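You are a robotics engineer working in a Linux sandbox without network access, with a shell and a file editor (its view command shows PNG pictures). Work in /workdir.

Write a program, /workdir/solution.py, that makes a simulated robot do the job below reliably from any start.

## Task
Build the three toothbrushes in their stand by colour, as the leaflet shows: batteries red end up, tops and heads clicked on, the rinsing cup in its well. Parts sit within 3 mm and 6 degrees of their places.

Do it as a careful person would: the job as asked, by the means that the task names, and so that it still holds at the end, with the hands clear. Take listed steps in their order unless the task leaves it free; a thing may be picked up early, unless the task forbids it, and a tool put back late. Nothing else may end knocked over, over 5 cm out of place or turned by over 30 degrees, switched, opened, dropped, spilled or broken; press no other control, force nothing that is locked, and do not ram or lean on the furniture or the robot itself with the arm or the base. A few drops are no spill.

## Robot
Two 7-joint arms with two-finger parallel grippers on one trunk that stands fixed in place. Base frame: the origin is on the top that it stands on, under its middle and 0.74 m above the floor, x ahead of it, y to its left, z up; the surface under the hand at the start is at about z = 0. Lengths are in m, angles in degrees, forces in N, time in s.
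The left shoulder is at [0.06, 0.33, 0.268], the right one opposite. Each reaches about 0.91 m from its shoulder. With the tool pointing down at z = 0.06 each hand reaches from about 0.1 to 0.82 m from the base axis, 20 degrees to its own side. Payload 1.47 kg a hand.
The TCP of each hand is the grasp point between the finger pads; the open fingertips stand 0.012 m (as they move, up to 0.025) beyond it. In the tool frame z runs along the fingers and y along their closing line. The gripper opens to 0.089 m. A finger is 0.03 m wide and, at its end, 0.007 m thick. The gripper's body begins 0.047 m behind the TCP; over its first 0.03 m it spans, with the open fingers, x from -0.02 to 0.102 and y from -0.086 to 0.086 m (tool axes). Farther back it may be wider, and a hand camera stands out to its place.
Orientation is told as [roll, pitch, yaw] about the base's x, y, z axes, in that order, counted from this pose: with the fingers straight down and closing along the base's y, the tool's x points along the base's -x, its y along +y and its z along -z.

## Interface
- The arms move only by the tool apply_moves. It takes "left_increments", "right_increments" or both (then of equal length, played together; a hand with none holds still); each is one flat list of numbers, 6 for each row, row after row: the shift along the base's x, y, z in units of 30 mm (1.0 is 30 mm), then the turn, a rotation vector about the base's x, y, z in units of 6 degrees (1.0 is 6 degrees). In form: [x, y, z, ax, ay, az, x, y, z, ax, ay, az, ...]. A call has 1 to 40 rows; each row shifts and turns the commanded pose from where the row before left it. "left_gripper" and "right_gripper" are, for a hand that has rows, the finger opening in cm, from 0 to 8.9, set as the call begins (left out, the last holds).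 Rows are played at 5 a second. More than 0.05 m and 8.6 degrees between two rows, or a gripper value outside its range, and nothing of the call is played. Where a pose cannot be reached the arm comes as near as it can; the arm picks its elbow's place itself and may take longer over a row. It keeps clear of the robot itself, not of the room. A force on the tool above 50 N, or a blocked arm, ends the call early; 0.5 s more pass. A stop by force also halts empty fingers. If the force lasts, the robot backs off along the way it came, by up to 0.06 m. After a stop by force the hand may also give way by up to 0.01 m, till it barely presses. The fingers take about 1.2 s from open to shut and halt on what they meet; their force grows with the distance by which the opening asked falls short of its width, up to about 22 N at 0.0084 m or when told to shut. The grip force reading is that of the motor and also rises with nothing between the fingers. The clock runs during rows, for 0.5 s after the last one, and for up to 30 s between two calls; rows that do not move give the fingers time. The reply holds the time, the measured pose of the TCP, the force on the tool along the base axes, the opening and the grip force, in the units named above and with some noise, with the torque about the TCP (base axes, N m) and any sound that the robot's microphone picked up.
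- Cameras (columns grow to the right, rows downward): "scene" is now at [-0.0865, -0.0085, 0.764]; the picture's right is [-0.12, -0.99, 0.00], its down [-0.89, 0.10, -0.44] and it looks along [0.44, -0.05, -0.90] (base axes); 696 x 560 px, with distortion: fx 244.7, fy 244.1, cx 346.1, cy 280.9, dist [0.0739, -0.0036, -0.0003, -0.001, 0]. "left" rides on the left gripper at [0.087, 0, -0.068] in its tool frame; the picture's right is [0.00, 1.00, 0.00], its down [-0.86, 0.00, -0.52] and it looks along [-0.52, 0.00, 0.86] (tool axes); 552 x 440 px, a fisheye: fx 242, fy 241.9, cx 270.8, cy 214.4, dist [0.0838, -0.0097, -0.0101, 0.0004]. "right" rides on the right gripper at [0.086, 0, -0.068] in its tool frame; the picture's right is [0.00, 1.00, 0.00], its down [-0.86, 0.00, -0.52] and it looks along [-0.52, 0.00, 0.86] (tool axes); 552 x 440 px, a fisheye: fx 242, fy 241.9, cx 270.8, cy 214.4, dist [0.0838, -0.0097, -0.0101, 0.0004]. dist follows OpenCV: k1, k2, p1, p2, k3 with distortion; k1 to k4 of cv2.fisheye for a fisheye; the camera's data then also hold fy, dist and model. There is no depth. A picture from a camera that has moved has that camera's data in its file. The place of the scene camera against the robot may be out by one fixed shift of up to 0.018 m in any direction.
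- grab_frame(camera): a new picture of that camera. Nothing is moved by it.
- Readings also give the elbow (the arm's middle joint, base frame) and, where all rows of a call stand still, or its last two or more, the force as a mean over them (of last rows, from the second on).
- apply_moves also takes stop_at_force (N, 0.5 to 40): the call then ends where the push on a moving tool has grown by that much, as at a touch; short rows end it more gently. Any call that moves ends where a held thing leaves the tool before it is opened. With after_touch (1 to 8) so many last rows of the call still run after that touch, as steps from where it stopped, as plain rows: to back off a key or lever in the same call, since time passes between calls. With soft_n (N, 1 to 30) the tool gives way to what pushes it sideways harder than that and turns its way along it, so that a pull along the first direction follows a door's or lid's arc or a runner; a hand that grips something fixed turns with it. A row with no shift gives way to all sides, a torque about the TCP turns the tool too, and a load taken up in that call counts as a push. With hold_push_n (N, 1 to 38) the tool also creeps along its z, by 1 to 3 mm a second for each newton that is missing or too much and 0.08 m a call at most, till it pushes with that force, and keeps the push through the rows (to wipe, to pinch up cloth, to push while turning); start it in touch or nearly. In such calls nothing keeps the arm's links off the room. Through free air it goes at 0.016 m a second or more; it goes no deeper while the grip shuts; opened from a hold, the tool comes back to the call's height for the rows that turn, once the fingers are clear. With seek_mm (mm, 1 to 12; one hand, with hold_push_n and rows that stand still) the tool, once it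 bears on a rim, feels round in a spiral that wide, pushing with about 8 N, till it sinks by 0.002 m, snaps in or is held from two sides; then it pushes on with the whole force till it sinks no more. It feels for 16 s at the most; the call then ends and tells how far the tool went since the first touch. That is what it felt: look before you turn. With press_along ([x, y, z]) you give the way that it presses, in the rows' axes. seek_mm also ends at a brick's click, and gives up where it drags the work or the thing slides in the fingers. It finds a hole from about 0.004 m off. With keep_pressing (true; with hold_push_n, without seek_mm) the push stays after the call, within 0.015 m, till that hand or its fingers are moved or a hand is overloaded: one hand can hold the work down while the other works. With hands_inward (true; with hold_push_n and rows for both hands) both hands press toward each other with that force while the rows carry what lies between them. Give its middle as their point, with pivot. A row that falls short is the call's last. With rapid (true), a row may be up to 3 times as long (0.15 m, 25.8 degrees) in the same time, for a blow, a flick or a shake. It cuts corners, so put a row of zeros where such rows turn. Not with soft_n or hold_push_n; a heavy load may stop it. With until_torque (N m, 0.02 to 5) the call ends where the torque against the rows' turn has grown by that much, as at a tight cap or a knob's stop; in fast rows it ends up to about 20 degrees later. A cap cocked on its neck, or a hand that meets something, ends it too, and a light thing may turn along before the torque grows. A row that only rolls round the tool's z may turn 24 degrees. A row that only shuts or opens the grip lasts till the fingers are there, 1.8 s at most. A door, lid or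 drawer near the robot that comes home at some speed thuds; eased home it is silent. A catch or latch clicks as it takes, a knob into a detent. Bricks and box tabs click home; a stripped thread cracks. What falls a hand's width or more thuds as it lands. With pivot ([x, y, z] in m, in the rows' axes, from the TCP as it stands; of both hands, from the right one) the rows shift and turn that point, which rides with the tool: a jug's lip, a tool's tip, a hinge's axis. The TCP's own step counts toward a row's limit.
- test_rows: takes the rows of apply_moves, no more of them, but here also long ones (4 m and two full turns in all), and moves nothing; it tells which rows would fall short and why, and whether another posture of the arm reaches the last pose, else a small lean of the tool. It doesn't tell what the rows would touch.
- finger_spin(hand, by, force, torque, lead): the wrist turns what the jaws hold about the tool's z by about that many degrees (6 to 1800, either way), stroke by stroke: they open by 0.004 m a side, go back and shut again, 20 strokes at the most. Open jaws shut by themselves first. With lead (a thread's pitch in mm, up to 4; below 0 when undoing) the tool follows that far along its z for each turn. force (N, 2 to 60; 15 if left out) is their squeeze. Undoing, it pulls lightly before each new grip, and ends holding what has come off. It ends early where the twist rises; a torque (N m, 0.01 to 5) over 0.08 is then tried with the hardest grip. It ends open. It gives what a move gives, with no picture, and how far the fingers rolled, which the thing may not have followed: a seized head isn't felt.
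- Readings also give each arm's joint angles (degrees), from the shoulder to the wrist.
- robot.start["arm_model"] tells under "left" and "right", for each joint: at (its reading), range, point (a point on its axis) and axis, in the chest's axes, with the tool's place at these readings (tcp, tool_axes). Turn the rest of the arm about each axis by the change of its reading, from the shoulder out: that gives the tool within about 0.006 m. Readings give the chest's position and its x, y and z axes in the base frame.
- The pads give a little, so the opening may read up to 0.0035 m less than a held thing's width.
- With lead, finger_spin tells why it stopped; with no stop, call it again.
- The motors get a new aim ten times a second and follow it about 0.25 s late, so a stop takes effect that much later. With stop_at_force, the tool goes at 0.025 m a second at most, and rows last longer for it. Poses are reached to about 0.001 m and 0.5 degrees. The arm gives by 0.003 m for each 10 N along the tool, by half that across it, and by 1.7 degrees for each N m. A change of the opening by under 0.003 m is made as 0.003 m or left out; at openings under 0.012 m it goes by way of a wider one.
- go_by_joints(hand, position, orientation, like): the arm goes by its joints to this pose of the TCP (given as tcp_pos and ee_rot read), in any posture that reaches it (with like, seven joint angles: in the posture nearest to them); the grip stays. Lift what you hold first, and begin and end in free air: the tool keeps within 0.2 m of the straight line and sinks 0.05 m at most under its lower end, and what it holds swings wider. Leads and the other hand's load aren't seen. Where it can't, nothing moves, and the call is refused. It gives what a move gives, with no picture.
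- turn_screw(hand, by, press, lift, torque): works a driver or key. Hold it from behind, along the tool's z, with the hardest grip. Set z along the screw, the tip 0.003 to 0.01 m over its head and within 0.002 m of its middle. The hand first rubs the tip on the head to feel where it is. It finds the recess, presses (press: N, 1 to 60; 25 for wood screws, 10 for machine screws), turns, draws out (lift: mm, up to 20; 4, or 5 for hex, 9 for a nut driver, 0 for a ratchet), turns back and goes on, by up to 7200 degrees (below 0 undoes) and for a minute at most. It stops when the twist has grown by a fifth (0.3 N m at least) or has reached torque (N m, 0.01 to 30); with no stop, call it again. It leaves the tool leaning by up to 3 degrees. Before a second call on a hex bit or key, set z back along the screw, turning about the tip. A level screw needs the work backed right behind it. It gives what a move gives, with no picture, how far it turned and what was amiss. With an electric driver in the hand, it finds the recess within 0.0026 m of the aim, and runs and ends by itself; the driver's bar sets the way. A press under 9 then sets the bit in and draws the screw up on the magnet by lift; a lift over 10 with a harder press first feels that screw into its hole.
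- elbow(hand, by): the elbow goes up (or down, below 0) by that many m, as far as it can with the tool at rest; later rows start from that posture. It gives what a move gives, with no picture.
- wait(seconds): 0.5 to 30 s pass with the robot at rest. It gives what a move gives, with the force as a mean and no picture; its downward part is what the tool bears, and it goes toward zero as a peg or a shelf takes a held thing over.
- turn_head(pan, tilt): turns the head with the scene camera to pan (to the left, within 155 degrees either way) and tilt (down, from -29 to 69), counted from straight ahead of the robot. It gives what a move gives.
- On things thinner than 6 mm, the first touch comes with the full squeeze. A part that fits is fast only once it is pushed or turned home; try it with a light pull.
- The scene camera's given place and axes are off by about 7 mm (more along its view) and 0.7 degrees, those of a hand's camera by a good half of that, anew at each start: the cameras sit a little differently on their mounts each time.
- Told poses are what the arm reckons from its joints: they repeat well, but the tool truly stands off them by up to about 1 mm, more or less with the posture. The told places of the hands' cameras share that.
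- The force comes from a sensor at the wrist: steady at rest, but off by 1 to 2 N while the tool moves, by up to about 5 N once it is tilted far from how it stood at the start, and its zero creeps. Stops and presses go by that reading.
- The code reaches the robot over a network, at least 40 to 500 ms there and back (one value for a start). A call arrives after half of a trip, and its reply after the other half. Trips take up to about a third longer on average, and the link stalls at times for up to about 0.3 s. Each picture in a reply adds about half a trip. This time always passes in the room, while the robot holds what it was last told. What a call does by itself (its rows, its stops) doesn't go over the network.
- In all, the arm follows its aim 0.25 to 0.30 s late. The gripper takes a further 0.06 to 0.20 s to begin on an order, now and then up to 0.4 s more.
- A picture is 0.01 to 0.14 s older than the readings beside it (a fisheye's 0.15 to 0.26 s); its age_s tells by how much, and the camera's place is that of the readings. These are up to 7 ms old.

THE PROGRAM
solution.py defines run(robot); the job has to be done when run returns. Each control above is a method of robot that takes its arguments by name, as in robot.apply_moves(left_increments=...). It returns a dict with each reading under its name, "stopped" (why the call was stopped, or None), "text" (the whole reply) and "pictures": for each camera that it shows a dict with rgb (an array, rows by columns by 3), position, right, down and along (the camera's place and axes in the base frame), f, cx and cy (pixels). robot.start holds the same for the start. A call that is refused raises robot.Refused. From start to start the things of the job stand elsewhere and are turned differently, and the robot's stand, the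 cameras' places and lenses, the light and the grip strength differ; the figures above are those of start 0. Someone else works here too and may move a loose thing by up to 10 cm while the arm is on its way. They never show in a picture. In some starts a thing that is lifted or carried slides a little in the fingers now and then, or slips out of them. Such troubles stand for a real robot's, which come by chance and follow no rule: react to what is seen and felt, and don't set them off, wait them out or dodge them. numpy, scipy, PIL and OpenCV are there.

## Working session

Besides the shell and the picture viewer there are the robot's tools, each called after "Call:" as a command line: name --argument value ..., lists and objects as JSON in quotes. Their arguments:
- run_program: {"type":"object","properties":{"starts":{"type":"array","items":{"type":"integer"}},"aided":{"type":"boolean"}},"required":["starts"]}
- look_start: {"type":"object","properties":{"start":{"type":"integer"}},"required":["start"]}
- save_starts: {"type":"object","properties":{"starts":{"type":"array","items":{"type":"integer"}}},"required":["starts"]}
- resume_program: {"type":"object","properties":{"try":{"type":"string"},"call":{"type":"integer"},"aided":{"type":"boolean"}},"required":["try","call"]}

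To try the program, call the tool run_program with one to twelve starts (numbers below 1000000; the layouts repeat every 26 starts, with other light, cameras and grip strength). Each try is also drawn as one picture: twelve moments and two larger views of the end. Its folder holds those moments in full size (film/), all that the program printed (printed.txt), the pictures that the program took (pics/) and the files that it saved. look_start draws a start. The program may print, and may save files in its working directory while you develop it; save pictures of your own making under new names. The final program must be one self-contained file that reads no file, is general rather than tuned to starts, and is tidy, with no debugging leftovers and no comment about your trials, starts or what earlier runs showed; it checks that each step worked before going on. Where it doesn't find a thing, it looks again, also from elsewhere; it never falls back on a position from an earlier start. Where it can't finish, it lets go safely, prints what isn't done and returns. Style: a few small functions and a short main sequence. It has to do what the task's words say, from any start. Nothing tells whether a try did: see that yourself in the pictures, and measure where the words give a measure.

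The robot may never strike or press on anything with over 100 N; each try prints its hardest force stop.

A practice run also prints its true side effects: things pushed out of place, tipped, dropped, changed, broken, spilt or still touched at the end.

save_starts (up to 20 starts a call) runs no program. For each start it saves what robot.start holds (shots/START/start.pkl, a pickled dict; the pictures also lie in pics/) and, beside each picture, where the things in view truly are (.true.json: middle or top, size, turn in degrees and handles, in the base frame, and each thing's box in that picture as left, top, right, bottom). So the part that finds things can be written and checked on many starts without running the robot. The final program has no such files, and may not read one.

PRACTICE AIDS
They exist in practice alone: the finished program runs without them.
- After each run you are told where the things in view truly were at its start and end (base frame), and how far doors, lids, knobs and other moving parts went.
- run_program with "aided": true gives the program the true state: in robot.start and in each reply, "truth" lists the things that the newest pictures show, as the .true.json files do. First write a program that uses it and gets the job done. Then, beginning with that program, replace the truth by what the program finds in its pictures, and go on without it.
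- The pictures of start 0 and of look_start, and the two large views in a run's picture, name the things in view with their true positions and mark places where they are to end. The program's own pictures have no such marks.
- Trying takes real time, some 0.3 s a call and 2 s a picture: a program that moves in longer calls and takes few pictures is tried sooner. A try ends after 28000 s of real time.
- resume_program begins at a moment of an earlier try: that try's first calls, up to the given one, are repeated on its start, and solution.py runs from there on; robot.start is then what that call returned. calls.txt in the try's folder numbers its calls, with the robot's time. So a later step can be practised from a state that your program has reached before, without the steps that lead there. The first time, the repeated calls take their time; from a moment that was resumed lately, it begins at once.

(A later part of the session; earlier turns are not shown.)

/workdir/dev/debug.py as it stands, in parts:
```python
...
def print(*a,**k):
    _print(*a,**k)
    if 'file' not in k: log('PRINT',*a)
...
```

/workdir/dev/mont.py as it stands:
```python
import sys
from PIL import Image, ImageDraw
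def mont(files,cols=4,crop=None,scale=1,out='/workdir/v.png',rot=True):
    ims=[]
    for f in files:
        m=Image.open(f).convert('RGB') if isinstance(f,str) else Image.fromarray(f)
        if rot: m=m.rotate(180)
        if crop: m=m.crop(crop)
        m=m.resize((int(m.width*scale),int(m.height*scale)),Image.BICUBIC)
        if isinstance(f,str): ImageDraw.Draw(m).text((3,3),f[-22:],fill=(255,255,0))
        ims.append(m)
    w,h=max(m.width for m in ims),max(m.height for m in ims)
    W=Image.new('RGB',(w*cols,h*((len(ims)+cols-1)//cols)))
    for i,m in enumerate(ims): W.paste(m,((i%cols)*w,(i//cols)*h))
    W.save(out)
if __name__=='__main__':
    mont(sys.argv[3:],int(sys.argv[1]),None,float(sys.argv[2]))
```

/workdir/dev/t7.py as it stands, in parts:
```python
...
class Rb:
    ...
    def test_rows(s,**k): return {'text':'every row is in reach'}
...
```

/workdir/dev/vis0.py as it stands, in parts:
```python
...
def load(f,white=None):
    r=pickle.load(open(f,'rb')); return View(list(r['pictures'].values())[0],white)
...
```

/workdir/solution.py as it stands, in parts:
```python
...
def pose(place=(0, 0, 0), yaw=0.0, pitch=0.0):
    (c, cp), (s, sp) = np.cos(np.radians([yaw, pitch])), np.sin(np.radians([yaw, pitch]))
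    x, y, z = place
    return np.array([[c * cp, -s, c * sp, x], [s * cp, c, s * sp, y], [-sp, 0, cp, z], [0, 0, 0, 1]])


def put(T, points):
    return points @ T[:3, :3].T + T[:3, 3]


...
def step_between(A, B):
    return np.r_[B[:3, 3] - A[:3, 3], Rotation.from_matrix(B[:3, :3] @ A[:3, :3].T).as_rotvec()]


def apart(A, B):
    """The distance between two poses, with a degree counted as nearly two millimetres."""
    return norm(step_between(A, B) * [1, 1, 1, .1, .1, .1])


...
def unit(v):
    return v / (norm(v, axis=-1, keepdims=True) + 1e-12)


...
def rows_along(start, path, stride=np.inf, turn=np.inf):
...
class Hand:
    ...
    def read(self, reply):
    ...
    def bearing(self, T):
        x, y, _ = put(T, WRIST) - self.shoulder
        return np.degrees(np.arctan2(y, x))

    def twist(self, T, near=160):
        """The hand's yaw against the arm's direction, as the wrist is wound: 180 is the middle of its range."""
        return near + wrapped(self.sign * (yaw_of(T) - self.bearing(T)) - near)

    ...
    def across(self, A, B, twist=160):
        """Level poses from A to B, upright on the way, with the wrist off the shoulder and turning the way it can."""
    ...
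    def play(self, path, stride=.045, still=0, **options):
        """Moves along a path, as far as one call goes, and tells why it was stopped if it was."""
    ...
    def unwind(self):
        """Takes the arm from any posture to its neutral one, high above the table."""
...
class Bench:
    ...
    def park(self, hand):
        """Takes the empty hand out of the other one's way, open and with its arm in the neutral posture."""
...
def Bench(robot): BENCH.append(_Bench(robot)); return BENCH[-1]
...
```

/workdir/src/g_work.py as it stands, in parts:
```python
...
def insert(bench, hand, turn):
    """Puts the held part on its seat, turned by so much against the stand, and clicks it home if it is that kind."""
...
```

```bash
cd /workdir && ls runs/ | tail -20 && ls runs/017_start8 && sed -n '185,260p' runs/017_start8/calls.txt | cut -c1-200 && grep -n '' runs/017_start8/log.txt | sed -n '1,140p' | cut -c1-170
```

```text
011_start9
012_start1
013_start1
013_start2
013_start3
013_start7
014_start1
014_start2
014_start3
014_start7
015_start0
016_start2
016_start3
016_start4
017_start2
017_start3
017_start4
017_start5
017_start6
017_start8
calls.txt
film
film.png
log.txt
pics
printed.txt
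record.pkl
solution.py
185 366.4 s grab_frame
186 368.1 s apply_moves
187 369.5 s apply_moves
188 370.9 s apply_moves
189 372.2 s apply_moves
190 373.6 s apply_moves
191 377.0 s apply_moves
192 379.2 s apply_moves
193 381.0 s apply_moves
194 382.4 s wait
195 382.8 s grab_frame
196 384.8 s apply_moves
197 389.8 s apply_moves
198 391.2 s apply_moves
199 394.3 s apply_moves
200 399.7 s go_by_joints
201 402.5 s apply_moves
202 403.9 s apply_moves
203 406.6 s apply_moves
204 407.6 s test_rows
205 412.9 s apply_moves
206 414.9 s apply_moves
207 416.4 s wait
208 416.7 s grab_frame
209 418.1 s apply_moves
210 422.7 s apply_moves
211 424.8 s apply_moves
212 426.6 s apply_moves
213 427.9 s apply_moves
214 430.2 s apply_moves
215 431.6 s wait
216 432.0 s grab_frame
217 433.8 s apply_moves
218 435.1 s apply_moves
219 436.5 s apply_moves
220 439.9 s apply_moves
221 442.1 s apply_moves
222 443.9 s apply_moves
223 445.3 s wait
224 445.7 s grab_frame
225 447.7 s apply_moves
226 451.8 s apply_moves
227 454.5 s apply_moves
228 455.3 s test_rows
229 460.1 s apply_moves
230 462.0 s apply_moves
231 463.4 s wait
232 463.8 s grab_frame
233 465.2 s apply_moves
234 469.7 s apply_moves
235 472.1 s apply_moves
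236 473.8 s apply_moves
237 475.1 s apply_moves
238 480.3 s apply_moves
239 481.7 s wait
240 482.1 s grab_frame
241 483.9 s apply_moves
242 485.2 s apply_moves
243 488.6 s apply_moves
244 490.7 s apply_moves
245 492.6 s apply_moves
246 494.0 s wait
247 494.4 s grab_frame
248 496.4 s apply_moves
249 501.9 s apply_moves
250 503.1 s apply_moves
251 506.4 s apply_moves
252 510.4 s go_by_joints
253 513.3 s apply_moves
254 514.6 s apply_moves
255 517.4 s apply_moves
256 519.5 s test_rows
257 526.5 s apply_moves
258 528.4 s apply_moves
259 529.7 s wait
260 530.1 s grab_frame
1:   9.3 #3    call go_by_joints left
2:  21.7 #8    call go_by_joints right
3:  33.1 #13    call elbow left
4:  33.1 #13    txt: left hand out of reach, approached as far as the arm can: row 1
5:  63.2 #29    call elbow right
6:  63.2 #29    txt: right hand out of reach, approached as far as the arm can: row 1
7: 141.7 #69    call elbow left
8: 141.7 #69    txt: left hand out of reach, approached as far as the arm can: row 1
9: 173.3 #90    call elbow left
10: 173.3 #90    txt: left hand out of reach, approached as far as the arm can: row 1
11: 173.3 #91 PLAN blue grip left cost 0.1 from (33.7 30.5 6.5) tw 140 p -0 to (29.8 6.6 7.5) tw 143 p -0
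12: 188.9 #95   relocated blue grip 0.73 (337.6 303.7 0.0) true-est (-1.6 0.3 0.0) tilt 0
13: 206.2 #104   held 0.64 o 30.0 slid (1.9 1.5 -0.4) true-est (-1.9 -0.3 0.6) tilt 0
14: 206.2 #104   stand 0.86 (1.0 0.3) -0.0
15: 218.4 #111   lowered foot (298.8 66.0 9.6) Fz 0.7 o 30.0
16: 223.8 #115   stand 0.83 (0.1 -0.5) -0.0
17: 223.8 #115   seated blue grip 0.89 0.94 (298.3 66.0 10.2) true-est (-1.3 0.0 -0.2) tilt 0
18: 232.8 #119 PLAN pink grip left cost 0.0 from (49.8 32.6 6.5) tw 226 p -0 to (25.3 10.5 7.5) tw 219 p -0
19: 241.1 #123   relocated pink grip 0.85 (498.2 325.3 0.0) true-est (-1.2 0.7 0.0) tilt 0
20: 259.3 #132   held 0.67 o 28.9 slid (1.7 -0.2 0.2) true-est (-1.4 0.4 0.4) tilt 0
21: 259.3 #132   stand 0.91 (-0.0 0.4) -0.3
22: 267.4 #136   lowered foot (253.0 104.7 9.8) Fz 0.8 o 28.9
23: 272.8 #140   stand 0.85 (0.1 -0.0) 0.0
24: 272.8 #140   seated pink grip 0.78 1.00 (253.7 104.4 10.4) true-est (-2.7 0.6 -0.4) tilt 0
25: 280.9 #143    call elbow left
26: 280.9 #143    txt: left hand out of reach, approached as far as the arm can: row 1
27: 283.4 #145 PLAN green grip left cost 0.8 from (23.7 50.0 6.4) tw 181 p -20 to (21.0 14.1 7.4) tw 177 p -20
28: 291.2 #149   relocated green grip 0.88 (234.3 498.4 0.0) true-est (-2.3 0.6 0.0) tilt 0
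29: 311.4 #158   held 0.80 o 29.6 slid (1.4 0.5 -0.4) true-est (-1.8 0.0 0.3) tilt 0
30: 311.4 #158   stand 0.97 (-0.7 0.3) 0.3
31: 323.3 #165   lowered foot (207.5 143.8 9.7) Fz 1.4 o 29.6
32: 328.6 #169   stand 0.86 (-0.0 -0.0) 0.0
33: 328.6 #169   seated green grip 0.81 0.94 (207.2 144.1 10.2) true-est (-1.2 -0.1 -0.2) tilt 0
34: 338.5 #173 PLAN blue battery (red end up) right cost 0.0 from (52.2 -6.4 6.0) tw 120 p -0 to (29.8 6.7 10.6) tw 114 p -0
35: 349.0 #177   relocated blue battery (red end up) 0.76 (521.7 -63.2 0.0) true-est (-0.7 -0.8 0.0) tilt 0
36: 366.0 #185   held 0.73 o 14.1 slid (1.5 -0.1 0.9) true-est (-1.1 -0.8 -0.7) tilt 0
37: 366.0 #185   stand 0.93 (-0.7 0.7) -0.3
38: 377.0 #191   lowered foot (298.1 67.2 50.4) Fz 0.7 o 14.1
39: 382.4 #195   stand 0.86 (-0.2 0.2) 0.0
40: 382.4 #195   seated blue battery (red end up) 1.00 0.94 (297.5 67.9 45.8) true-est (0.5 -0.9 0.2) tilt 0
41: 389.8 #197    txt: the right forearm leant on something, up to 120 N | hardest press of base, trunk or arm so far: 120 N | stops so far: 1 | stopped in row 14 (right 
42: 391.2 #198    txt: hardest press of base, trunk or arm so far: 120 N | stops so far: 1
43: 394.3 #199    txt: hardest press of base, trunk or arm so far: 120 N | stops so far: 1
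44: 399.7 #200    call go_by_joints right
45: 399.7 #200    txt: hardest press of base, trunk or arm so far: 120 N | stops so far: 1
46: 402.5 #201    txt: hardest press of base, trunk or arm so far: 120 N | stops so far: 1
47: 403.9 #202    txt: hardest press of base, trunk or arm so far: 120 N | stops so far: 1
48: 406.6 #203    txt: hardest press of base, trunk or arm so far: 120 N | stops so far: 1
49: 406.6 #204 PLAN pink battery (red end up) left cost 0.0 from (40.8 5.1 6.0) tw 174 p -0 to (25.2 10.6 10.6) tw 174 p -0
50: 412.9 #205    txt: hardest press of base, trunk or arm so far: 120 N | stops so far: 1
51: 414.9 #206    txt: hardest press of base, trunk or arm so far: 120 N | stops so far: 1
52: 416.4 #207    txt: hardest press of base, trunk or arm so far: 120 N | stops so far: 1
53: 416.4 #208   relocated pink battery (red end up) 0.74 (407.7 50.2 0.0) true-est (-1.7 0.8 0.0) tilt 0
54: 418.1 #209    txt: hardest press of base, trunk or arm so far: 120 N | stops so far: 1
55: 422.7 #210    txt: hardest press of base, trunk or arm so far: 120 N | stops so far: 1
56: 424.8 #211    txt: hardest press of base, trunk or arm so far: 120 N | stops so far: 1
57: 426.6 #212    txt: hardest press of base, trunk or arm so far: 120 N | stops so far: 1
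58: 427.9 #213    txt: hardest press of base, trunk or arm so far: 120 N | stops so far: 1
59: 430.2 #214    txt: hardest press of base, trunk or arm so far: 120 N | stops so far: 1
60: 431.6 #215    txt: hardest press of base, trunk or arm so far: 120 N | stops so far: 1
61: 431.6 #216   held 0.61 o 14.1 slid (0.9 1.1 1.7) true-est (-1.7 -0.4 -0.6) tilt 0
62: 431.6 #216   stand 0.89 (1.7 -1.3) 0.1
63: 433.8 #217    txt: hardest press of base, trunk or arm so far: 120 N | stops so far: 1
64: 435.1 #218    txt: hardest press of base, trunk or arm so far: 120 N | stops so far: 1
65: 436.5 #219    txt: hardest press of base, trunk or arm so far: 120 N | stops so far: 1
66: 439.9 #220    txt: hardest press of base, trunk or arm so far: 120 N | stops so far: 1
67: 439.9 #220   lowered foot (254.0 104.1 51.2) Fz 0.9 o 14.1
68: 442.1 #221    txt: hardest press of base, trunk or arm so far: 120 N | stops so far: 1
69: 443.9 #222    txt: hardest press of base, trunk or arm so far: 120 N | stops so far: 1
70: 445.3 #223    txt: hardest press of base, trunk or arm so far: 120 N | stops so far: 1
71: 445.3 #224   stand 0.94 (-0.4 -0.0) -0.1
72: 445.3 #224   seated pink battery (red end up) 0.58 0.83 (253.0 104.1 45.6) true-est (-2.0 -0.1 0.4) tilt 0
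73: 447.7 #225    txt: hardest press of base, trunk or arm so far: 120 N | stops so far: 1
74: 451.8 #226    txt: hardest press of base, trunk or arm so far: 120 N | stops so far: 1
75: 454.5 #227    txt: hardest press of base, trunk or arm so far: 120 N | stops so far: 1
76: 454.5 #228 PLAN green battery (red end up) right cost 2.0 from (12.8 -17.5 5.9) tw 184 p -20 to (21.0 14.2 10.5) tw 283 p -20
77: 460.1 #229    txt: hardest press of base, trunk or arm so far: 120 N | stops so far: 1
78: 462.0 #230    txt: hardest press of base, trunk or arm so far: 120 N | stops so far: 1
79: 463.4 #231    txt: hardest press of base, trunk or arm so far: 120 N | stops so far: 1
80: 463.4 #232   relocated green battery (red end up) 0.77 (125.1 -179.1 0.0) true-est (-0.1 0.1 0.0) tilt 0
81: 465.2 #233    txt: hardest press of base, trunk or arm so far: 120 N | stops so far: 1
82: 469.7 #234    txt: hardest press of base, trunk or arm so far: 120 N | stops so far: 1
83: 472.1 #235    txt: hardest press of base, trunk or arm so far: 120 N | stops so far: 1
84: 473.8 #236    txt: hardest press of base, trunk or arm so far: 120 N | stops so far: 1
85: 475.1 #237    txt: hardest press of base, trunk or arm so far: 120 N | stops so far: 1
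86: 480.3 #238    txt: hardest press of base, trunk or arm so far: 120 N | stops so far: 1
87: 481.7 #239    txt: hardest press of base, trunk or arm so far: 120 N | stops so far: 1
88: 481.7 #240   held 0.81 o 14.1 slid (0.1 1.9 0.7) true-est (0.4 -1.8 -0.5) tilt 1
89: 481.7 #240   stand 0.89 (-1.4 1.1) -0.1
90: 483.9 #241    txt: hardest press of base, trunk or arm so far: 120 N | stops so far: 1
91: 485.2 #242    txt: hardest press of base, trunk or arm so far: 120 N | stops so far: 1
92: 488.6 #243    txt: hardest press of base, trunk or arm so far: 120 N | stops so far: 1
93: 488.6 #243   lowered foot (206.0 145.3 52.7) Fz 0.5 o 14.1
94: 490.7 #244    txt: hardest press of base, trunk or arm so far: 120 N | stops so far: 1
95: 492.6 #245    txt: hardest press of base, trunk or arm so far: 120 N | stops so far: 1
96: 494.0 #246    txt: hardest press of base, trunk or arm so far: 120 N | stops so far: 1
97: 494.0 #247   stand 0.92 (-0.1 -0.3) 0.0
98: 494.0 #247   seated green battery (red end up) 1.00 0.92 (206.1 144.6 45.6) true-est (-0.1 -0.6 0.4) tilt 0
99: 496.4 #248    txt: hardest press of base, trunk or arm so far: 120 N | stops so far: 1
100: 501.9 #249    txt: the right upper arm leant on something, up to 241 N | hardest press of base, trunk or arm so far: 240 N | stops so far: 2 | stopped in row 18 (rig
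101: 503.1 #250    txt: hardest press of base, trunk or arm so far: 240 N | stops so far: 2
102: 506.4 #251    txt: the right upper arm leant on something, up to 120 N | hardest press of base, trunk or arm so far: 240 N | stops so far: 3 | stopped in row 5 (righ
103: 510.4 #252    call go_by_joints right
104: 510.4 #252    txt: hardest press of base, trunk or arm so far: 240 N | stops so far: 3
105: 513.3 #253    txt: hardest press of base, trunk or arm so far: 240 N | stops so far: 3
106: 514.6 #254    txt: hardest press of base, trunk or arm so far: 240 N | stops so far: 3
107: 517.4 #255    txt: hardest press of base, trunk or arm so far: 240 N | stops so far: 3
108: 517.4 #256 PLAN blue top left cost 3.9 from (48.4 40.2 3.1) tw 288 p -40 to (51.1 38.5 3.3) tw 259 p 54
109: 526.5 #257    txt: hardest press of base, trunk or arm so far: 240 N | stops so far: 3
110: 528.4 #258    txt: hardest press of base, trunk or arm so far: 240 N | stops so far: 3
111: 529.7 #259    txt: hardest press of base, trunk or arm so far: 240 N | stops so far: 3
112: 529.7 #260   relocated blue top 0.96 (510.0 378.0 16.0) true-est (-2.8 1.1 0.6) tilt 94
113: 531.4 #261    txt: hardest press of base, trunk or arm so far: 240 N | stops so far: 3
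114: 536.0 #262    txt: hardest press of base, trunk or arm so far: 240 N | stops so far: 3
115: 538.3 #263    txt: hardest press of base, trunk or arm so far: 240 N | stops so far: 3
116: 540.1 #264    txt: hardest press of base, trunk or arm so far: 240 N | stops so far: 3
117: 541.5 #265    txt: hardest press of base, trunk or arm so far: 240 N | stops so far: 3
118: 547.6 #266    txt: hardest press of base, trunk or arm so far: 240 N | stops so far: 3
119: 549.1 #267    txt: hardest press of base, trunk or arm so far: 240 N | stops so far: 3
120: 552.0 #268    txt: hardest press of base, trunk or arm so far: 240 N | stops so far: 3
121: 552.0 #268   set foot (519.7 401.3 -1.3) Fz 0.2 o 30.0
122: 553.9 #269    txt: hardest press of base, trunk or arm so far: 240 N | stops so far: 3
123: 555.6 #270    txt: hardest press of base, trunk or arm so far: 240 N | stops so far: 3
124: 557.6 #271    txt: hardest press of base, trunk or arm so far: 240 N | stops so far: 3
125: 562.7 #272    txt: hardest press of base, trunk or arm so far: 240 N | stops so far: 3
126: 564.2 #273    call elbow left
127: 564.2 #273    txt: left hand out of reach, approached as far as the arm can: row 1 | hardest press of base, trunk or arm so far: 240 N | stops so far: 3
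128: 566.9 #274    txt: hardest press of base, trunk or arm so far: 240 N | stops so far: 3
129: 572.9 #276    txt: hardest press of base, trunk or arm so far: 240 N | stops so far: 3
130: 575.0 #277    txt: hardest press of base, trunk or arm so far: 240 N | stops so far: 3
131: 576.4 #278    txt: hardest press of base, trunk or arm so far: 240 N | stops so far: 3
132: 578.9 #280    txt: hardest press of base, trunk or arm so far: 240 N | stops so far: 3
133: 584.5 #281    txt: hardest press of base, trunk or arm so far: 240 N | stops so far: 3
134: 584.5 #281   relocated blue top 0.97 (520.1 400.7 0.0) true-est (-2.1 0.3 0.0) tilt 0 dyaw 1
135: 584.5 #281   faced blue top 0.90 (520.1 400.7 0.0) true-est (-2.1 0.3 0.0) tilt 0 dyaw 0
136: 584.5 #282 PLAN blue top left cost 0.1 from (52.0 40.1 4.5) tw 157 p -0 to (29.7 6.7 12.1) tw 112 p -0
137: 587.9 #283    txt: hardest press of base, trunk or arm so far: 240 N | stops so far: 3
138: 589.8 #284    txt: hardest press of base, trunk or arm so far: 240 N | stops so far: 3
139: 591.3 #285    txt: hardest press of base, trunk or arm so far: 240 N | stops so far: 3
140: 591.3 #286   relocated blue top 0.90 (520.4 400.5 0.0) true-est (-2.4 0.5 0.0) tilt 0 dyaw 0
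```

```bash
cd /workdir && ls runs/017_start8/film && cat dev/hand.py dev/room.py | head -60 && python3 - <<'E'
import pickle,numpy as np
np.set_printoptions(precision=3,suppress=True)
s=pickle.load(open('shots/8/start.pkl','rb'))
print(s.keys())
for side in ('left','right'):
    m=s['arm_model'][side]
    print(side,m if not isinstance(m,dict) else '')
    if isinstance(m,dict):
        for k,v in m.items(): print(' ',k,v)
E
```

```text
00_0s.png
01_51s.png
02_102s.png
03_172s.png
04_271s.png
05_430s.png
06_598s.png
07_778s.png
08_964s.png
09_1190s.png
10_1465s.png
11_1752s.png
from meas import *
def ortho2(v,o,ex,ey,xr,yr,s=3):
    xs=np.arange(xr[0]*s,xr[1]*s)/s/1000; ys=np.arange(yr[1]*s,yr[0]*s,-1)/s/1000
    P=np.array(o)+xs[None,:,None]*ex+ys[:,None,None]*ey
    im=np.clip(cv2.remap(v.rgb,v.pix(v.cam(P)).astype(np.float32),None,cv2.INTER_CUBIC)*255*1.2,0,255).astype(np.uint8)
    for x in range(xr[0],xr[1],10):
        for y in range(yr[0],yr[1],10): cv2.circle(im,((x-xr[0])*s,(yr[1]-y)*s),2 if x%50==0 and y%50==0 else 1,(255,0,0) if x%50 or y%50 else (0,255,255),-1)
    return im
X,Z=np.array([1.,0,0]),np.array([0,0,1.])
mont([ortho2(L(n,'right','007'),[.3295,.3404,.12],X,Z,(-100,120),(-40,230)) for n in('front8.9','hback','front3','front0','hside')]+[ortho2(L('front0','right','007'),[.06,.33,.0],unit(np.array([.29,.27,0])),Z,(-110,110),(-10,260))],3,rot=False)
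import pickle,numpy as np,cv2,sys
sys.path[:0]=['/workdir','/workdir/dev']
from lay import truth
from mont import mont
def proj(p,P):
    A=np.array([p['right'],p['down'],p['along']]); X=(P-p['position'])@A.T
    x=X[...,:2]/X[...,2:]; r2=(x**2).sum(-1,keepdims=True); k=p['dist']
    return x*(1+k[0]*r2+k[1]*r2**2)*[p['f'],p['fy']]+[p['cx'],p['cy']]
ims=[]
for s in (0,5,9,17):
    p=pickle.load(open(f'shots/{s}/start.pkl','rb'))['pictures']['scene']
    for z in (0,-.74):
        xs=np.arange(1.0,-.4,-.005); ys=np.arange(1.1,-1.1,-.005)
        P=np.stack(np.broadcast_arrays(xs[:,None],ys[None],z),-1)
        im=cv2.remap(p['rgb'],proj(p,P).astype(np.float32),None,cv2.INTER_LINEAR)
        for x in np.arange(-.4,1.01,.1):
            for y in np.arange(-1.1,1.11,.1):
                cv2.circle(im,(int(round((1.1-y)/.005)),int(round((1-x)/.005))),2 if abs(x*2-round(x*2))<.01 and abs(y*2-round(y*2))<.01 else 1,(255,0,0),-1)
        ims.append(im)
mont(ims,4,rot=False)
for s in range(26):
    T=truth(s); b=[t for t in T if 'block' in t['name']][0]
    print(s,b['yaw'],[t['yaw']-b['yaw'] for t in T if 'head' in t['name']],end=' | ')
dict_keys(['stopped', 'text', 't', 'left_tcp_pos', 'left_ee_rot', 'left_wrist_force', 'left_torque', 'left_opening', 'left_gripper_force', 'left_joint angles', 'left_elbow', 'right_tcp_pos', 'right_ee_rot', 'right_wrist_force', 'right_torque', 'right_opening', 'right_gripper_force', 'right_joint angles', 'right_elbow', 'chest position', 'chest axes', 'head pan, tilt', 'pictures', 'arm_model'])
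left 
  at [-68.93, -18.59, 45.78, 124.35, 13.99, 69.45, 150.23]
  range [[-175.0, 175.0], [-116.0, 118.0], [-175.0, 175.0], [-3.0, 181.0], [-175.0, 175.0], [-95.0, 178.0], [-175.0, 175.0]]
  point [[0.06, 0.33, 0.0], [0.06, 0.33, 0.0], [0.0264, 0.2428, 0.2777], [0.074, 0.2617, 0.2894], [0.3848, 0.4174, 0.2395], [0.3848, 0.4174, 0.2395], [0.4507, 0.4552, 0.1424]]
  axis [[0.0, 0.0, -1.0], [-0.9331, 0.3595, 0.0], [0.1146, 0.2975, -0.9478], [-0.4065, 0.8846, 0.2285], [-0.813, -0.4644, 0.3513], [-0.4952, 0.8688, 0.0023], [0.0013, -0.0019, 1.0]]
  slides [False, False, False, False, False, False, False]
  tcp [0.4505, 0.4555, -0.0074]
  tool_axes [[-1.0, 0.0016, 0.0013], [0.0016, 1.0, 0.0019], [-0.0013, 0.0019, -1.0]]
right 
  at [34.9, 12.81, 8.12, 95.52, -1.85, 71.85, -136.61]
  range [[-175.0, 175.0], [-116.0, 118.0], [-175.0, 175.0], [-3.0, 181.0], [-175.0, 175.0], [-95.0, 178.0], [-175.0, 175.0]]
  point [[0.06, -0.33, 0.0], [0.06, -0.33, 0.0], [0.1133, -0.2928, 0.2857], [0.1506, -0.2578, 0.2742], [0.4063, -0.0194, 0.2409], [0.4063, -0.0194, 0.2409], [0.4615, 0.0328, 0.1438]]
  axis [[0.0, 0.0, 1.0], [-0.5721, 0.8202, 0.0], [0.1818, 0.1268, 0.9751], [-0.6793, 0.7332, 0.0313], [0.6902, 0.6528, -0.3122], [-0.687, 0.7266, 0.0006], [-0.0009, 0.0, -1.0]]
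  slides [False, False, False, False, False, False, False]
  tcp [0.4613, 0.0328, -0.006]
  tool_axes [[-1.0, 0.0, 0.0009], [0.0, 1.0, 0.0], [-0.0009, 0.0, -1.0]]
```

View /workdir/runs/017_start8/film.png

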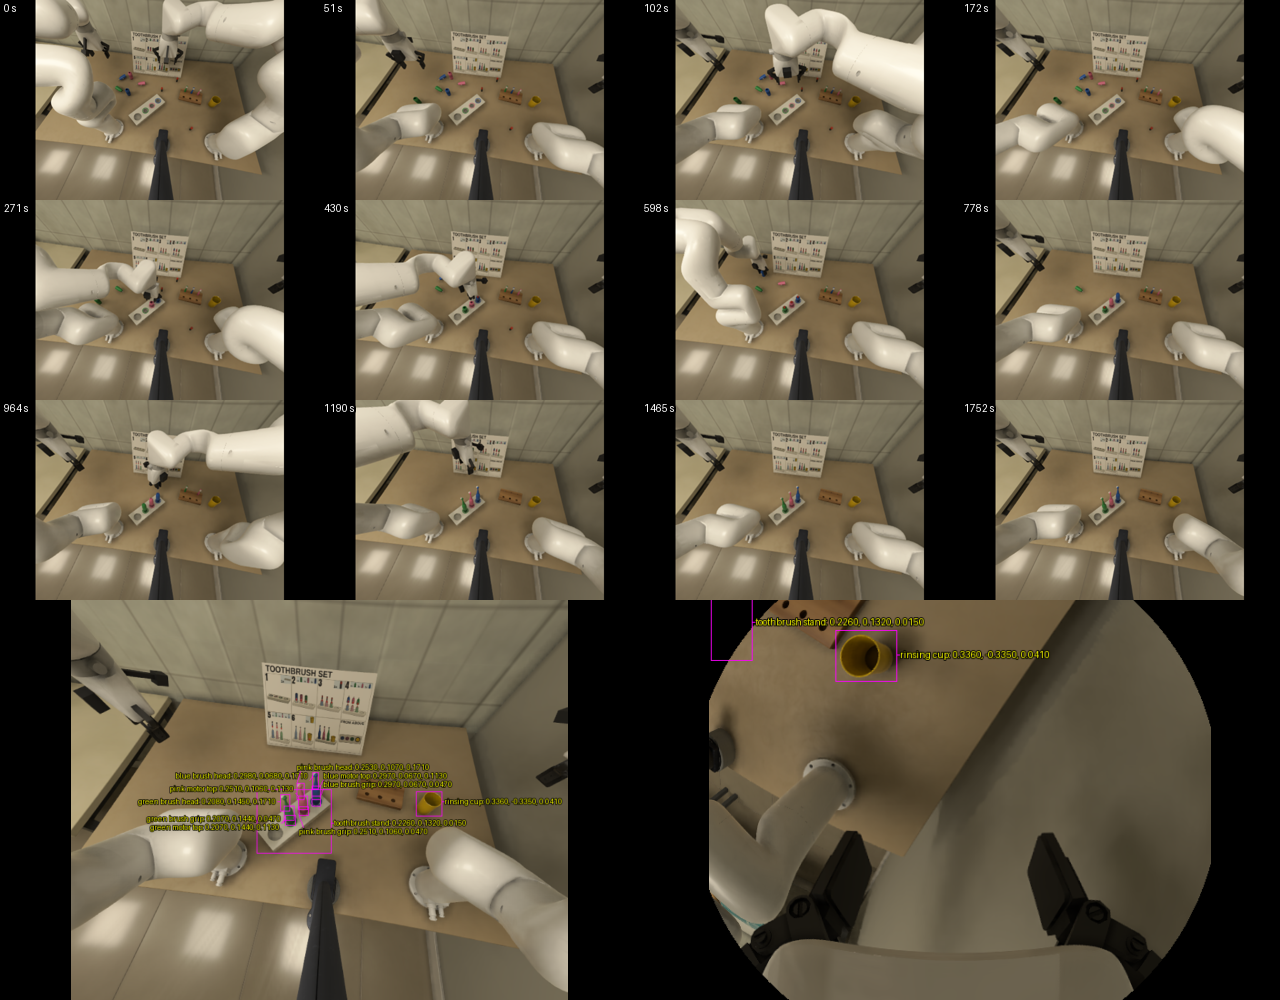

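```bash
cd /workdir && cat > dev/x_elbow.py <<'E'

import pickle
def run(robot):
    b=Bench(robot); D=[]
    for h in b.hands: h.unwind(); b.park(h)
    h=b.hands[0]
    def rec(tag): D.append((tag,h.pose.copy(),np.array(h.joints),np.array(h.elbow)))
    def go(T,chunk=2):
        path=h.across(h.pose,T,h.joints[6]+180)
        for i in range(0,len(path),chunk):
            h.play(path[i:i+chunk]); rec('step')
    h.unwind(); rec('start')
    for x,y,yaw in [(.36,.30,40),(.36,.30,280),(.30,.06,60),(.30,.50,150),(.21,-.14,190),(.30,.50,150),(.55,.0,0),(.30,.50,150)]:
        go(pose((x,y,.30),yaw)); rec('end')
        h.play([],still=5); rec('still')
    for by in (.02,.02,.05,.2,.2):
        r=h.read(robot.elbow(hand='left',by=by)); rec('elbow'); print(by,r['text'][-300:],h.elbow,h.joints)
    pickle.dump((D,robot.start['arm_model']),open('el.pkl','wb'))
E
cat src/*.py dev/x_elbow.py > solution.py
```

```text
(no output)
```

Call:
run_program --starts '[8]' --aided true

```text
start 8: the program crashed; ended at 14 s after 5 calls; force stops 0; side effects: none; picture: runs/018_start8/film.png
truly, at the start (base frame, m): toothbrush stand middle [0.226, 0.132, 0.015], turned 140.0 degrees; rinsing cup middle [0.336, -0.335, 0.041], turned -132.0 degrees; blue brush grip middle [0.336, 0.304, 0.037], turned -108.0 degrees; battery middle [0.125, -0.179, 0.025], turned 115.0 degrees; pink brush grip middle [0.497, 0.326, 0.037], turned 91.0 degrees; battery middle [0.521, -0.064, 0.025], turned -38.0 degrees; green brush grip middle [0.232, 0.499, 0.037], turned -99.0 degrees; battery middle [0.406, 0.051, 0.025], turned 66.0 degrees; blue motor top middle [0.48, 0.404, 0.014], turned 138.0 degrees; blue brush head middle [0.408, -0.183, 0.054], turned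 -99.0 degrees; pink motor top middle [0.446, 0.233, 0.014], turned 105.0 degrees; pink brush head middle [0.4, -0.232, 0.054], turned -99.0 degrees; green motor top middle [0.361, 0.382, 0.014], turned -116.0 degrees; green brush head middle [0.416, -0.133, 0.054], turned -99.0 degrees; leaflet middle [0.66, 0.115, 0.133], turned -90.0 degrees; parts block middle [0.382, -0.179, 0.016], turned -99.0 degrees
truly, at the end (base frame, m): toothbrush stand middle [0.226, 0.132, 0.015], turned 140.0 degrees; rinsing cup middle [0.336, -0.335, 0.041], turned -132.0 degrees; blue brush grip middle [0.336, 0.304, 0.037], turned -108.0 degrees; battery middle [0.125, -0.179, 0.025], turned 115.0 degrees; pink brush grip middle [0.497, 0.326, 0.037], turned 91.0 degrees; battery middle [0.521, -0.064, 0.025], turned -38.0 degrees; green brush grip middle [0.232, 0.499, 0.037], turned -99.0 degrees; battery middle [0.406, 0.051, 0.025], turned 66.0 degrees; blue motor top middle [0.48, 0.404, 0.014], turned 138.0 degrees; blue brush head middle [0.408, -0.183, 0.054], turned -99.0 degrees; pink motor top middle [0.446, 0.233, 0.014], turned 105.0 degrees; pink brush head middle [0.4, -0.232, 0.054], turned -99.0 degrees; green motor top middle [0.361, 0.382, 0.014], turned -116.0 degrees; green brush head middle [0.416, -0.133, 0.054], turned -99.0 degrees; leaflet middle [0.66, 0.115, 0.133], turned -90.0 degrees; parts block middle [0.382, -0.179, 0.016], turned -99.0 degrees
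Traceback (most recent call last):
  File "solution.py", line 1218, in run
    for h in b.hands: h.unwind(); b.park(h)
                                  ~~~~~~^^^
  File "solution.py", line 767, in park
    DEBUG_parked(hand)
    ^^^^^^^^^^^^
NameError: name 'DEBUG_parked' is not defined
```

```bash
cd /workdir && (cat src/*.py | grep -v DEBUG_; cat dev/x_elbow.py) > solution.py
```

```text
(no output)
```

Call:
run_program --starts '[8]' --aided true

```text
start 8: the program ran to its end; ended at 191 s after 124 calls; force stops 0; side effects: none; picture: runs/019_start8/film.png
truly, at the start (base frame, m): toothbrush stand middle [0.226, 0.132, 0.015], turned 140.0 degrees; rinsing cup middle [0.336, -0.335, 0.041], turned -132.0 degrees; blue brush grip middle [0.336, 0.304, 0.037], turned -108.0 degrees; battery middle [0.125, -0.179, 0.025], turned 115.0 degrees; pink brush grip middle [0.497, 0.326, 0.037], turned 91.0 degrees; battery middle [0.521, -0.064, 0.025], turned -38.0 degrees; green brush grip middle [0.232, 0.499, 0.037], turned -99.0 degrees; battery middle [0.406, 0.051, 0.025], turned 66.0 degrees; blue motor top middle [0.48, 0.404, 0.014], turned 138.0 degrees; blue brush head middle [0.408, -0.183, 0.054], turned -99.0 degrees; pink motor top middle [0.446, 0.233, 0.014], turned 105.0 degrees; pink brush head middle [0.4, -0.232, 0.054], turned -99.0 degrees; green motor top middle [0.361, 0.382, 0.014], turned -116.0 degrees; green brush head middle [0.416, -0.133, 0.054], turned -99.0 degrees; leaflet middle [0.66, 0.115, 0.133], turned -90.0 degrees; parts block middle [0.382, -0.179, 0.016], turned -99.0 degrees
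truly, at the end (base frame, m): toothbrush stand middle [0.226, 0.132, 0.015], turned 140.0 degrees; rinsing cup middle [0.336, -0.335, 0.041], turned -132.0 degrees; blue brush grip middle [0.336, 0.304, 0.037], turned -108.0 degrees; battery middle [0.125, -0.179, 0.025], turned 115.0 degrees; pink brush grip middle [0.497, 0.326, 0.037], turned 91.0 degrees; battery middle [0.521, -0.064, 0.025], turned -38.0 degrees; green brush grip middle [0.232, 0.499, 0.037], turned -99.0 degrees; battery middle [0.406, 0.051, 0.025], turned 66.0 degrees; blue motor top middle [0.48, 0.404, 0.014], turned 138.0 degrees; blue brush head middle [0.408, -0.183, 0.054], turned -99.0 degrees; pink motor top middle [0.446, 0.233, 0.014], turned 105.0 degrees; pink brush head middle [0.4, -0.232, 0.054], turned -99.0 degrees; green motor top middle [0.361, 0.382, 0.014], turned -116.0 degrees; green brush head middle [0.416, -0.133, 0.054], turned -99.0 degrees
0.02  0.02, 0.0]
right_opening: 0.0889
right_gripper_force: 0.1
right_joint angles: [1.9, -41.9, -25.6, 133.3, -16.9, 85.9, -46.4]
right_elbow: [-0.1001, -0.3579, 0.518]
chest position: [0.0, 0.0001, 0.268]
chest axes: [[1.0, 0.0001, 0.0], [-0.0001, 1.0, 0.0], [0.0, 0.0, 1.0]]
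head pan, tilt: [8.3, 62.0] [0.077, 0.623, 0.316] [-91.6, 89.7, 150.9, 115.2, -52.1, 142.2, 12.4]
0.02 [-0.07, 0.05, 0.0]
right_opening: 0.0889
right_gripper_force: 0.2
right_joint angles: [1.9, -41.9, -25.6, 133.2, -16.9, 85.9, -46.4]
right_elbow: [-0.1001, -0.3579, 0.518]
chest position: [0.0, 0.0001, 0.268]
chest axes: [[1.0, 0.0, 0.0], [0.0, 1.0, 0.0], [0.0, 0.0, 1.0]]
head pan, tilt: [8.3, 62.0] [0.049, 0.6209, 0.331] [-97.7, 86.3, 148.0, 116.2, -50.8, 137.2, 8.2]
0.05 .02, -0.01]
right_opening: 0.0889
right_gripper_force: 0.0
right_joint angles: [1.9, -41.9, -25.6, 133.3, -16.9, 85.9, -46.4]
right_elbow: [-0.1001, -0.3579, 0.518]
chest position: [0.0, 0.0001, 0.268]
chest axes: [[1.0, 0.0001, 0.0], [-0.0001, 1.0, 0.0], [0.0, 0.0, 1.0]]
head pan, tilt: [8.3, 62.0] [-0.016, 0.596, 0.3771] [-112.6, 76.5, 142.4, 118.4, -46.1, 124.8, -3.3]
0.2 [-0.07, 0.02, 0.0]
right_opening: 0.0889
right_gripper_force: 0.2
right_joint angles: [1.9, -41.9, -25.6, 133.3, -16.9, 85.9, -46.4]
right_elbow: [-0.1001, -0.3579, 0.518]
chest position: [0.0, 0.0001, 0.268]
chest axes: [[1.0, 0.0, 0.0], [0.0, 1.0, 0.0], [0.0, 0.0, 1.0]]
head pan, tilt: [8.3, 62.0] [-0.0909, 0.3662, 0.5222] [-174.8, 40.3, 154.5, 124.2, -16.4, 93.4, -45.8]
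0.2 [-0.07, 0.05, 0.0]
right_opening: 0.0889
right_gripper_force: 0.0
right_joint angles: [1.9, -41.9, -25.6, 133.2, -16.9, 85.9, -46.4]
right_elbow: [-0.1001, -0.3579, 0.518]
chest position: [0.0, 0.0001, 0.268]
chest axes: [[1.0, 0.0, 0.0], [0.0, 1.0, 0.0], [0.0, 0.0, 1.0]]
head pan, tilt: [8.3, 62.0] [-0.0912, 0.3669, 0.522] [-174.7, 40.4, 154.4, 124.2, -16.4, 93.4, -45.7]
```

```bash
cd /workdir && cat > dev/arm.py <<'E'
import numpy as np,pickle
from scipy.spatial.transform import Rotation as R
class Arm:
    def __init__(s,m):
        s.at=np.array(m['at']); s.p=np.array(m['point'])+[0,0,.268]; s.a=np.array(m['axis']); s.a/=np.linalg.norm(s.a,axis=1)[:,None]
        s.T=np.eye(4); s.T[:3,3]=np.array(m['tcp'])+[0,0,.268]; s.T[:3,:3]=np.array(m['tool_axes']).T@np.diag([-1,1,-1]); s.range=np.array(m['range'])
    def fk(s,q):
        M=np.eye(4); P=[];A=[]
        for p,a,d in zip(s.p,s.a,np.radians(q-s.at)):
            P.append(M[:3,:3]@p+M[:3,3]); A.append(M[:3,:3]@a)
            S=np.eye(4); S[:3,:3]=R.from_rotvec(a*d).as_matrix(); S[:3,3]=p-S[:3,:3]@p; M=M@S
        T=M@s.T; P=np.array(P); A=np.array(A)
        return T,np.r_[np.cross(A,T[:3,3]-P).T,A.T],P
def swing(P,sh):
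    e,w=P[3]-sh,P[5]-sh; u=w/np.linalg.norm(w); side=np.cross([0,0,1],u); side/=np.linalg.norm(side); up=np.cross(u,side)
    return np.degrees(np.arctan2(e@side,e@up))
E
python3 - <<'E'
import sys; sys.path.insert(0,'dev')
from arm import *
np.set_printoptions(precision=2,suppress=True,linewidth=150)
D,m=pickle.load(open('runs/019_start8/el.pkl','rb')); A=Arm(m['left'])
prev=None
for i,(tag,T,q,e) in enumerate(D):
    F,J,P=A.fk(q); n=np.linalg.svd(J)[2][-1]; n*=np.sign(n[2]+1e-9)
    s=''
    if prev is not None:
        dq=q-prev[0]; Jm=A.fk((q+prev[0])/2)[1]; nm=np.linalg.svd(Jm)[2][-1]; nm*=np.sign(nm[2]); s=f'null {dq@nm:.1f} of {np.linalg.norm(dq):.1f}'
    if tag!='end' and (i%2==0 or tag!='step'): print(tag,T[:3,3],f'{np.degrees(np.arctan2(-T[0,1],T[1,1])):.0f}',q.round(),f'sw {swing(P,A.p[0]):.0f}',s)
    prev=(q,)
E
```

```text
start [0.36 0.3  0.37] 170 [  3. -33.   2. 123.   1.  90.  -6.] sw -2 
step [0.36 0.3  0.37] 148 [  8. -33.  -2. 124.  -1.  89. -25.] sw 2 null 0.0 of 13.9
step [0.36 0.3  0.37] 120 [ 15. -34.  -6. 124.  -4.  90. -51.] sw 6 null 0.1 of 13.7
step [0.36 0.3  0.37] 90 [ 22. -34. -11. 124.  -6.  90. -77.] sw 12 null 0.1 of 14.1
step [0.36 0.3  0.37] 62 [  29.  -35.  -16.  124.   -9.   91. -102.] sw 17 null 0.0 of 13.8
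step [0.36 0.3  0.37] 40 [  35.  -36.  -19.  123.  -11.   91. -121.] sw 21 null 0.2 of 6.6
still [0.36 0.3  0.37] 40 [  35.  -36.  -19.  123.  -11.   91. -121.] sw 21 null -0.0 of 0.1
step [0.36 0.3  0.37] 63 [  29.  -35.  -15.  124.   -9.   91. -101.] sw 16 null 0.1 of 14.1
step [0.36 0.3  0.37] 93 [ 21. -34. -10. 124.  -6.  90. -75.] sw 11 null 0.0 of 14.3
step [0.36 0.3  0.37] 123 [ 14. -34.  -5. 124.  -3.  90. -48.] sw 5 null -0.0 of 14.4
step [0.36 0.3  0.37] 153 [  6. -33.  -0. 124.  -0.  90. -21.] sw 0 null -0.1 of 14.6
step [0.36 0.3  0.37] -177 [ -1. -34.   4. 124.   2.  90.   5.] sw -5 null -0.1 of 14.3
step [0.36 0.3  0.37] -147 [ -8. -34.   9. 124.   5.  90.  32.] sw -9 null -0.1 of 13.6
step [0.36 0.3  0.37] -118 [-15. -35.  14. 124.   8.  90.  58.] sw -15 null -0.1 of 13.3
step [0.36 0.3  0.37] -88 [-23. -36.  19. 123.  11.  91.  85.] sw -21 null -0.2 of 13.9
still [0.36 0.3  0.37] -80 [-25. -37.  20. 124.  12.  91.  92.] sw -22 null -0.0 of 0.2
step [0.36 0.29 0.37] -87 [-23. -36.  20. 123.  11.  92.  86.] sw -21 null -0.1 of 6.0
step [0.35 0.26 0.37] -117 [-13. -36.  18. 124.  10.  91.  64.] sw -19 null -0.1 of 12.5
step [0.34 0.23 0.37] -146 [ -5. -35.  16. 124.   9.  91.  43.] sw -18 null 0.0 of 11.8
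step [0.33 0.19 0.37] -176 [  4. -34.  15. 124.   8.  90.  21.] sw -15 null -0.0 of 12.0
step [0.33 0.16 0.37] 155 [ 12. -32.  14. 122.   7.  90.  -1.] sw -13 null -0.1 of 11.9
step [0.32 0.13 0.37] 126 [ 20. -30.  12. 121.   6.  88. -23.] sw -10 null -0.1 of 11.4
step [0.31 0.1  0.37] 97 [ 28. -27.  11. 119.   5.  88. -46.] sw -8 null -0.1 of 11.8
step [0.3  0.07 0.37] 67 [ 34. -23.  10. 116.   4.  87. -70.] sw -6 null -0.1 of 12.8
still [0.3  0.06 0.37] 60 [ 36. -22.  10. 116.   4.  87. -76.] sw -6 null 0.1 of 0.2
step [0.3  0.09 0.37] 66 [ 34. -27.   8. 119.   4.  87. -73.] sw -6 null -0.0 of 6.4
step [0.32 0.19 0.37] 88 [ 26. -35.   2. 125.   1.  90. -64.] sw -2 null -0.1 of 7.9
step [0.35 0.3  0.37] 111 [ 16. -35.  -7. 125.  -4.  90. -59.] sw 8 null -0.0 of 8.0
step [0.34 0.43 0.37] 133 [  5. -37. -16. 125. -10.  91. -55.] sw 19 null 0.1 of 8.0
step [0.3  0.5  0.37] 150 [ -2. -39. -21. 125. -13.  92. -50.] sw 25 null 0.1 of 3.6
still [0.3  0.5  0.37] 150 [ -2. -39. -21. 125. -13.  92. -50.] sw 25 null 0.0 of 0.0
step [0.33 0.43 0.37] 155 [ -1. -36. -13. 125.  -8.  91. -37.] sw 14 null 0.0 of 11.8
step [0.35 0.3  0.37] 162 [  2. -35.   3. 125.   2.  90. -13.] sw -3 null -0.0 of 15.7
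step [0.3  0.16 0.37] 169 [  6. -38.  18. 125.  11.  92.  10.] sw -21 null -0.2 of 14.0
step [0.24 0.08 0.37] 176 [  8. -40.  30. 122.  18.  94.  28.] sw -34 null -0.1 of 10.9
step [ 0.23 -0.03  0.37] -177 [  1. -28.  49. 109.  20.  90.  49.] sw -31 null 1.3 of 18.4
step [ 0.21 -0.14  0.37] -170 [-39. -13. 102.  89.  13.  88.  73.] sw -17 null 1.2 of 53.9
still [ 0.21 -0.14  0.37] -170 [-39. -13. 102.  89.  13.  88.  73.] sw -17 null -0.1 of 0.4
step [ 0.22 -0.06  0.37] -175 [-39.  26. 122. 105. -22.  90.  91.] sw 31 null -1.2 of 33.8
step [0.24 0.05 0.37] 178 [-52.  47. 138. 118. -30.  99.  88.] sw 54 null 0.1 of 15.3
step [0.28 0.14 0.37] 171 [-60.  60. 140. 121. -36. 108.  76.] sw 74 null 0.3 of 11.7
step [0.34 0.26 0.37] 163 [-68.  74. 142. 119. -44. 121.  56.] sw 98 null -1.2 of 16.7
step [0.34 0.4  0.37] 157 [-78.  86. 148. 116. -51. 137.  35.] sw 123 null -0.1 of 15.9
step [0.3  0.5  0.37] 150 [-84.  94. 156. 114. -53. 148.  19.] sw 140 null -0.9 of 10.7
still [0.3  0.5  0.37] 150 [-84.  93. 156. 114. -53. 148.  19.] sw 140 null -0.0 of 0.2
step [0.34 0.43 0.37] 127 [-72.  92. 153. 115. -52. 145.  10.] sw 136 null -1.2 of 10.8
step [0.39 0.32 0.37] 98 [-53.  89. 149. 111. -58. 143.  -8.] sw 130 null 0.1 of 14.3
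step [0.44 0.22 0.37] 68 [-36.  86. 144. 102. -68. 141. -34.] sw 126 null 0.3 of 17.8
step [0.49 0.12 0.37] 38 [-20.  81. 138.  86. -80. 137. -67.] sw 121 null 0.3 of 22.4
step [0.54 0.02 0.37] 8 [  -2.   71.  126.   61.  -89.  130. -107.] sw 113 null -2.5 of 30.3
still [ 0.55 -0.    0.37] -0 [   4.   68.  122.   52.  -91.  128. -118.] sw 110 null -0.2 of 0.4
step [ 0.55 -0.    0.37] -0 [   4.   68.  122.   52.  -91.  128. -118.] sw 110 null -0.1 of 0.5
step [0.5  0.1  0.37] 30 [-16.  79. 136.  82. -82. 136. -76.] sw 120 null 2.5 of 25.8
step [0.45 0.2  0.37] 60 [-32.  85. 143.  99. -71. 141. -42.] sw 126 null -0.0 of 20.5
step [0.4  0.3  0.37] 90 [-48.  89. 148. 109. -60. 143. -14.] sw 130 null 0.3 of 17.3
step [0.35 0.4  0.37] 120 [-66.  91. 153. 114. -54. 145.   7.] sw 135 null 0.1 of 13.7
step [0.3  0.5  0.37] 150 [-83.  94. 156. 114. -53. 149.  19.] sw 141 null -1.1 of 10.5
still [0.3  0.5  0.37] 150 [-83.  94. 156. 114. -53. 149.  19.] sw 141 null -0.0 of 0.1
elbow [0.3  0.5  0.37] 150 [-92.  90. 151. 115. -52. 142.  12.] sw 131 null -14.1 of 14.1
elbow [0.3  0.5  0.37] 150 [-98.  86. 148. 116. -51. 137.   8.] sw 123 null -10.1 of 10.1
elbow [0.3  0.5  0.37] 150 [-113.   76.  142.  118.  -46.  125.   -3.] sw 103 null -25.7 of 25.7
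elbow [0.3  0.5  0.37] 150 [-175.   40.  154.  124.  -16.   93.  -46.] sw 31 null 94.9 of 95.0
elbow [0.3  0.5  0.37] 150 [-175.   40.  154.  124.  -16.   93.  -46.] sw 31 null -0.2 of 0.2
```

```bash
cd /workdir && cp -r src src_old2 && cat > dev/x_j.py <<'E'

class Arm:
    def __init__(self, model, chest):
        self.zero, self.axes = np.array(model['at']), unit(np.array(model['axis']))
        self.points, self.range = np.add(model['point'], chest), np.array(model['range'])
        self.home = pose(np.add(model['tcp'], chest))
        self.home[:3, :3] = Rotation.from_matrix(np.transpose(model['tool_axes']) * [-1, 1, -1]).as_matrix()
    def tool(self, joints):
        T, screws = np.eye(4), []
        turns = Rotation.from_rotvec(self.axes * (joints - self.zero)[:, None], degrees=True).as_matrix()
        for point, axis, turn in zip(self.points, self.axes, turns):
            screws.append((put(T, point), T[:3, :3] @ axis))
            T = T @ np.r_[np.c_[turn, point - turn @ point], [[0, 0, 0, 1]]]
        T = T @ self.home
        points, axes = np.transpose(screws, (1, 0, 2))
        return T, np.c_[np.cross(axes, T[:3, 3] - points), axes].T
def posture(h,arm,T):
    q=np.array([-h.sign*h.bearing(T),-20,0,110,0,80,h.twist(T,180)-180.])
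    for _ in range(40):
        F,J=arm.tool(q); e=step_between(F,T)
        if apart(F,T)<1e-4: return q
        J[:,2]=0; d=np.degrees(np.linalg.lstsq(J,e,rcond=None)[0]); q=q+d*min(1,20/abs(d).max())
def run(robot):
    b=Bench(robot); h=b.hands[0]; arm=Arm(robot.start['arm_model']['left'],robot.start['chest position'])
    def go(T):
        q=posture(h,arm,T); q0=np.array(h.joints); t0=NOW[0]
        try: r=h.read(robot.go_by_joints(hand='left',position=T[:3,3].tolist(),orientation=Rotation.from_matrix(T[:3,:3]).as_euler('xyz',degrees=True).tolist(),like=q.tolist()))
        except robot.Refused as e: print('REF',np.round(q),e); return
        NOW[0]=r['t']; P=np.array([arm.tool(x)[0][:3,3] for x in np.linspace(q0,q,20)]); u=unit(P[-1]-P[0]); d=P-P[0]
        print(np.round(T[:3,3],2),'dq',np.round(q-q0),'dt %.1f'%(r['t']-t0),'qerr',np.round(h.joints-q,1),'err',np.round(step_between(h.pose,T)*[1e3,1e3,1e3,57,57,57],1),'dev %.2f z %.2f..%.2f'%(norm(d-np.outer(d@u,u),axis=1).max(),P[:,2].min(),P[:,2].max()),[l for l in r['text'].split('\n') if not l.startswith(('left_','right_','chest','head','t:','truth'))])
    NOW=[0]
    b.hands[1].unwind(); b.park(b.hands[1])
    for x,y,z,yaw,p in [(.36,.30,.37,170,0),(.36,.30,.25,40,0),(.36,.30,.25,280,0),(.30,.06,.25,60,0),(.30,.50,.32,150,0),(.21,-.14,.25,190,0),(.30,.50,.32,150,0),(.55,.0,.2,0,0),(.5,.4,.2,250,-40),(.5,.4,.2,250,54),(.3,.1,.2,60,54),(.30,.50,.32,150,0),(.102,-.081,.3,100,0),(.30,.50,.32,150,0),(.157,.19,.25,100,0),(.2,-.25,.25,100,0),(.30,.50,.32,150,0)]:
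        go(pose((x,y,z),yaw,p))
    for T in [pose((.157,-.19,.07),100),pose((.102,-.081,.18),100),pose((.102,-.081,.18),10),pose((.102,-.081,.18),190),pose((.3,-.3,.07),100),pose((.06,0,.2),100)]:
        print(robot.test_rows(left_increments=np.ravel(rows_along(h.pose,[pose((.36,.1,.3),100),T])).tolist())['text'])
E
(cat src/*.py | grep -v DEBUG_; cat dev/x_j.py) > solution.py
```

```text
(no output)
```

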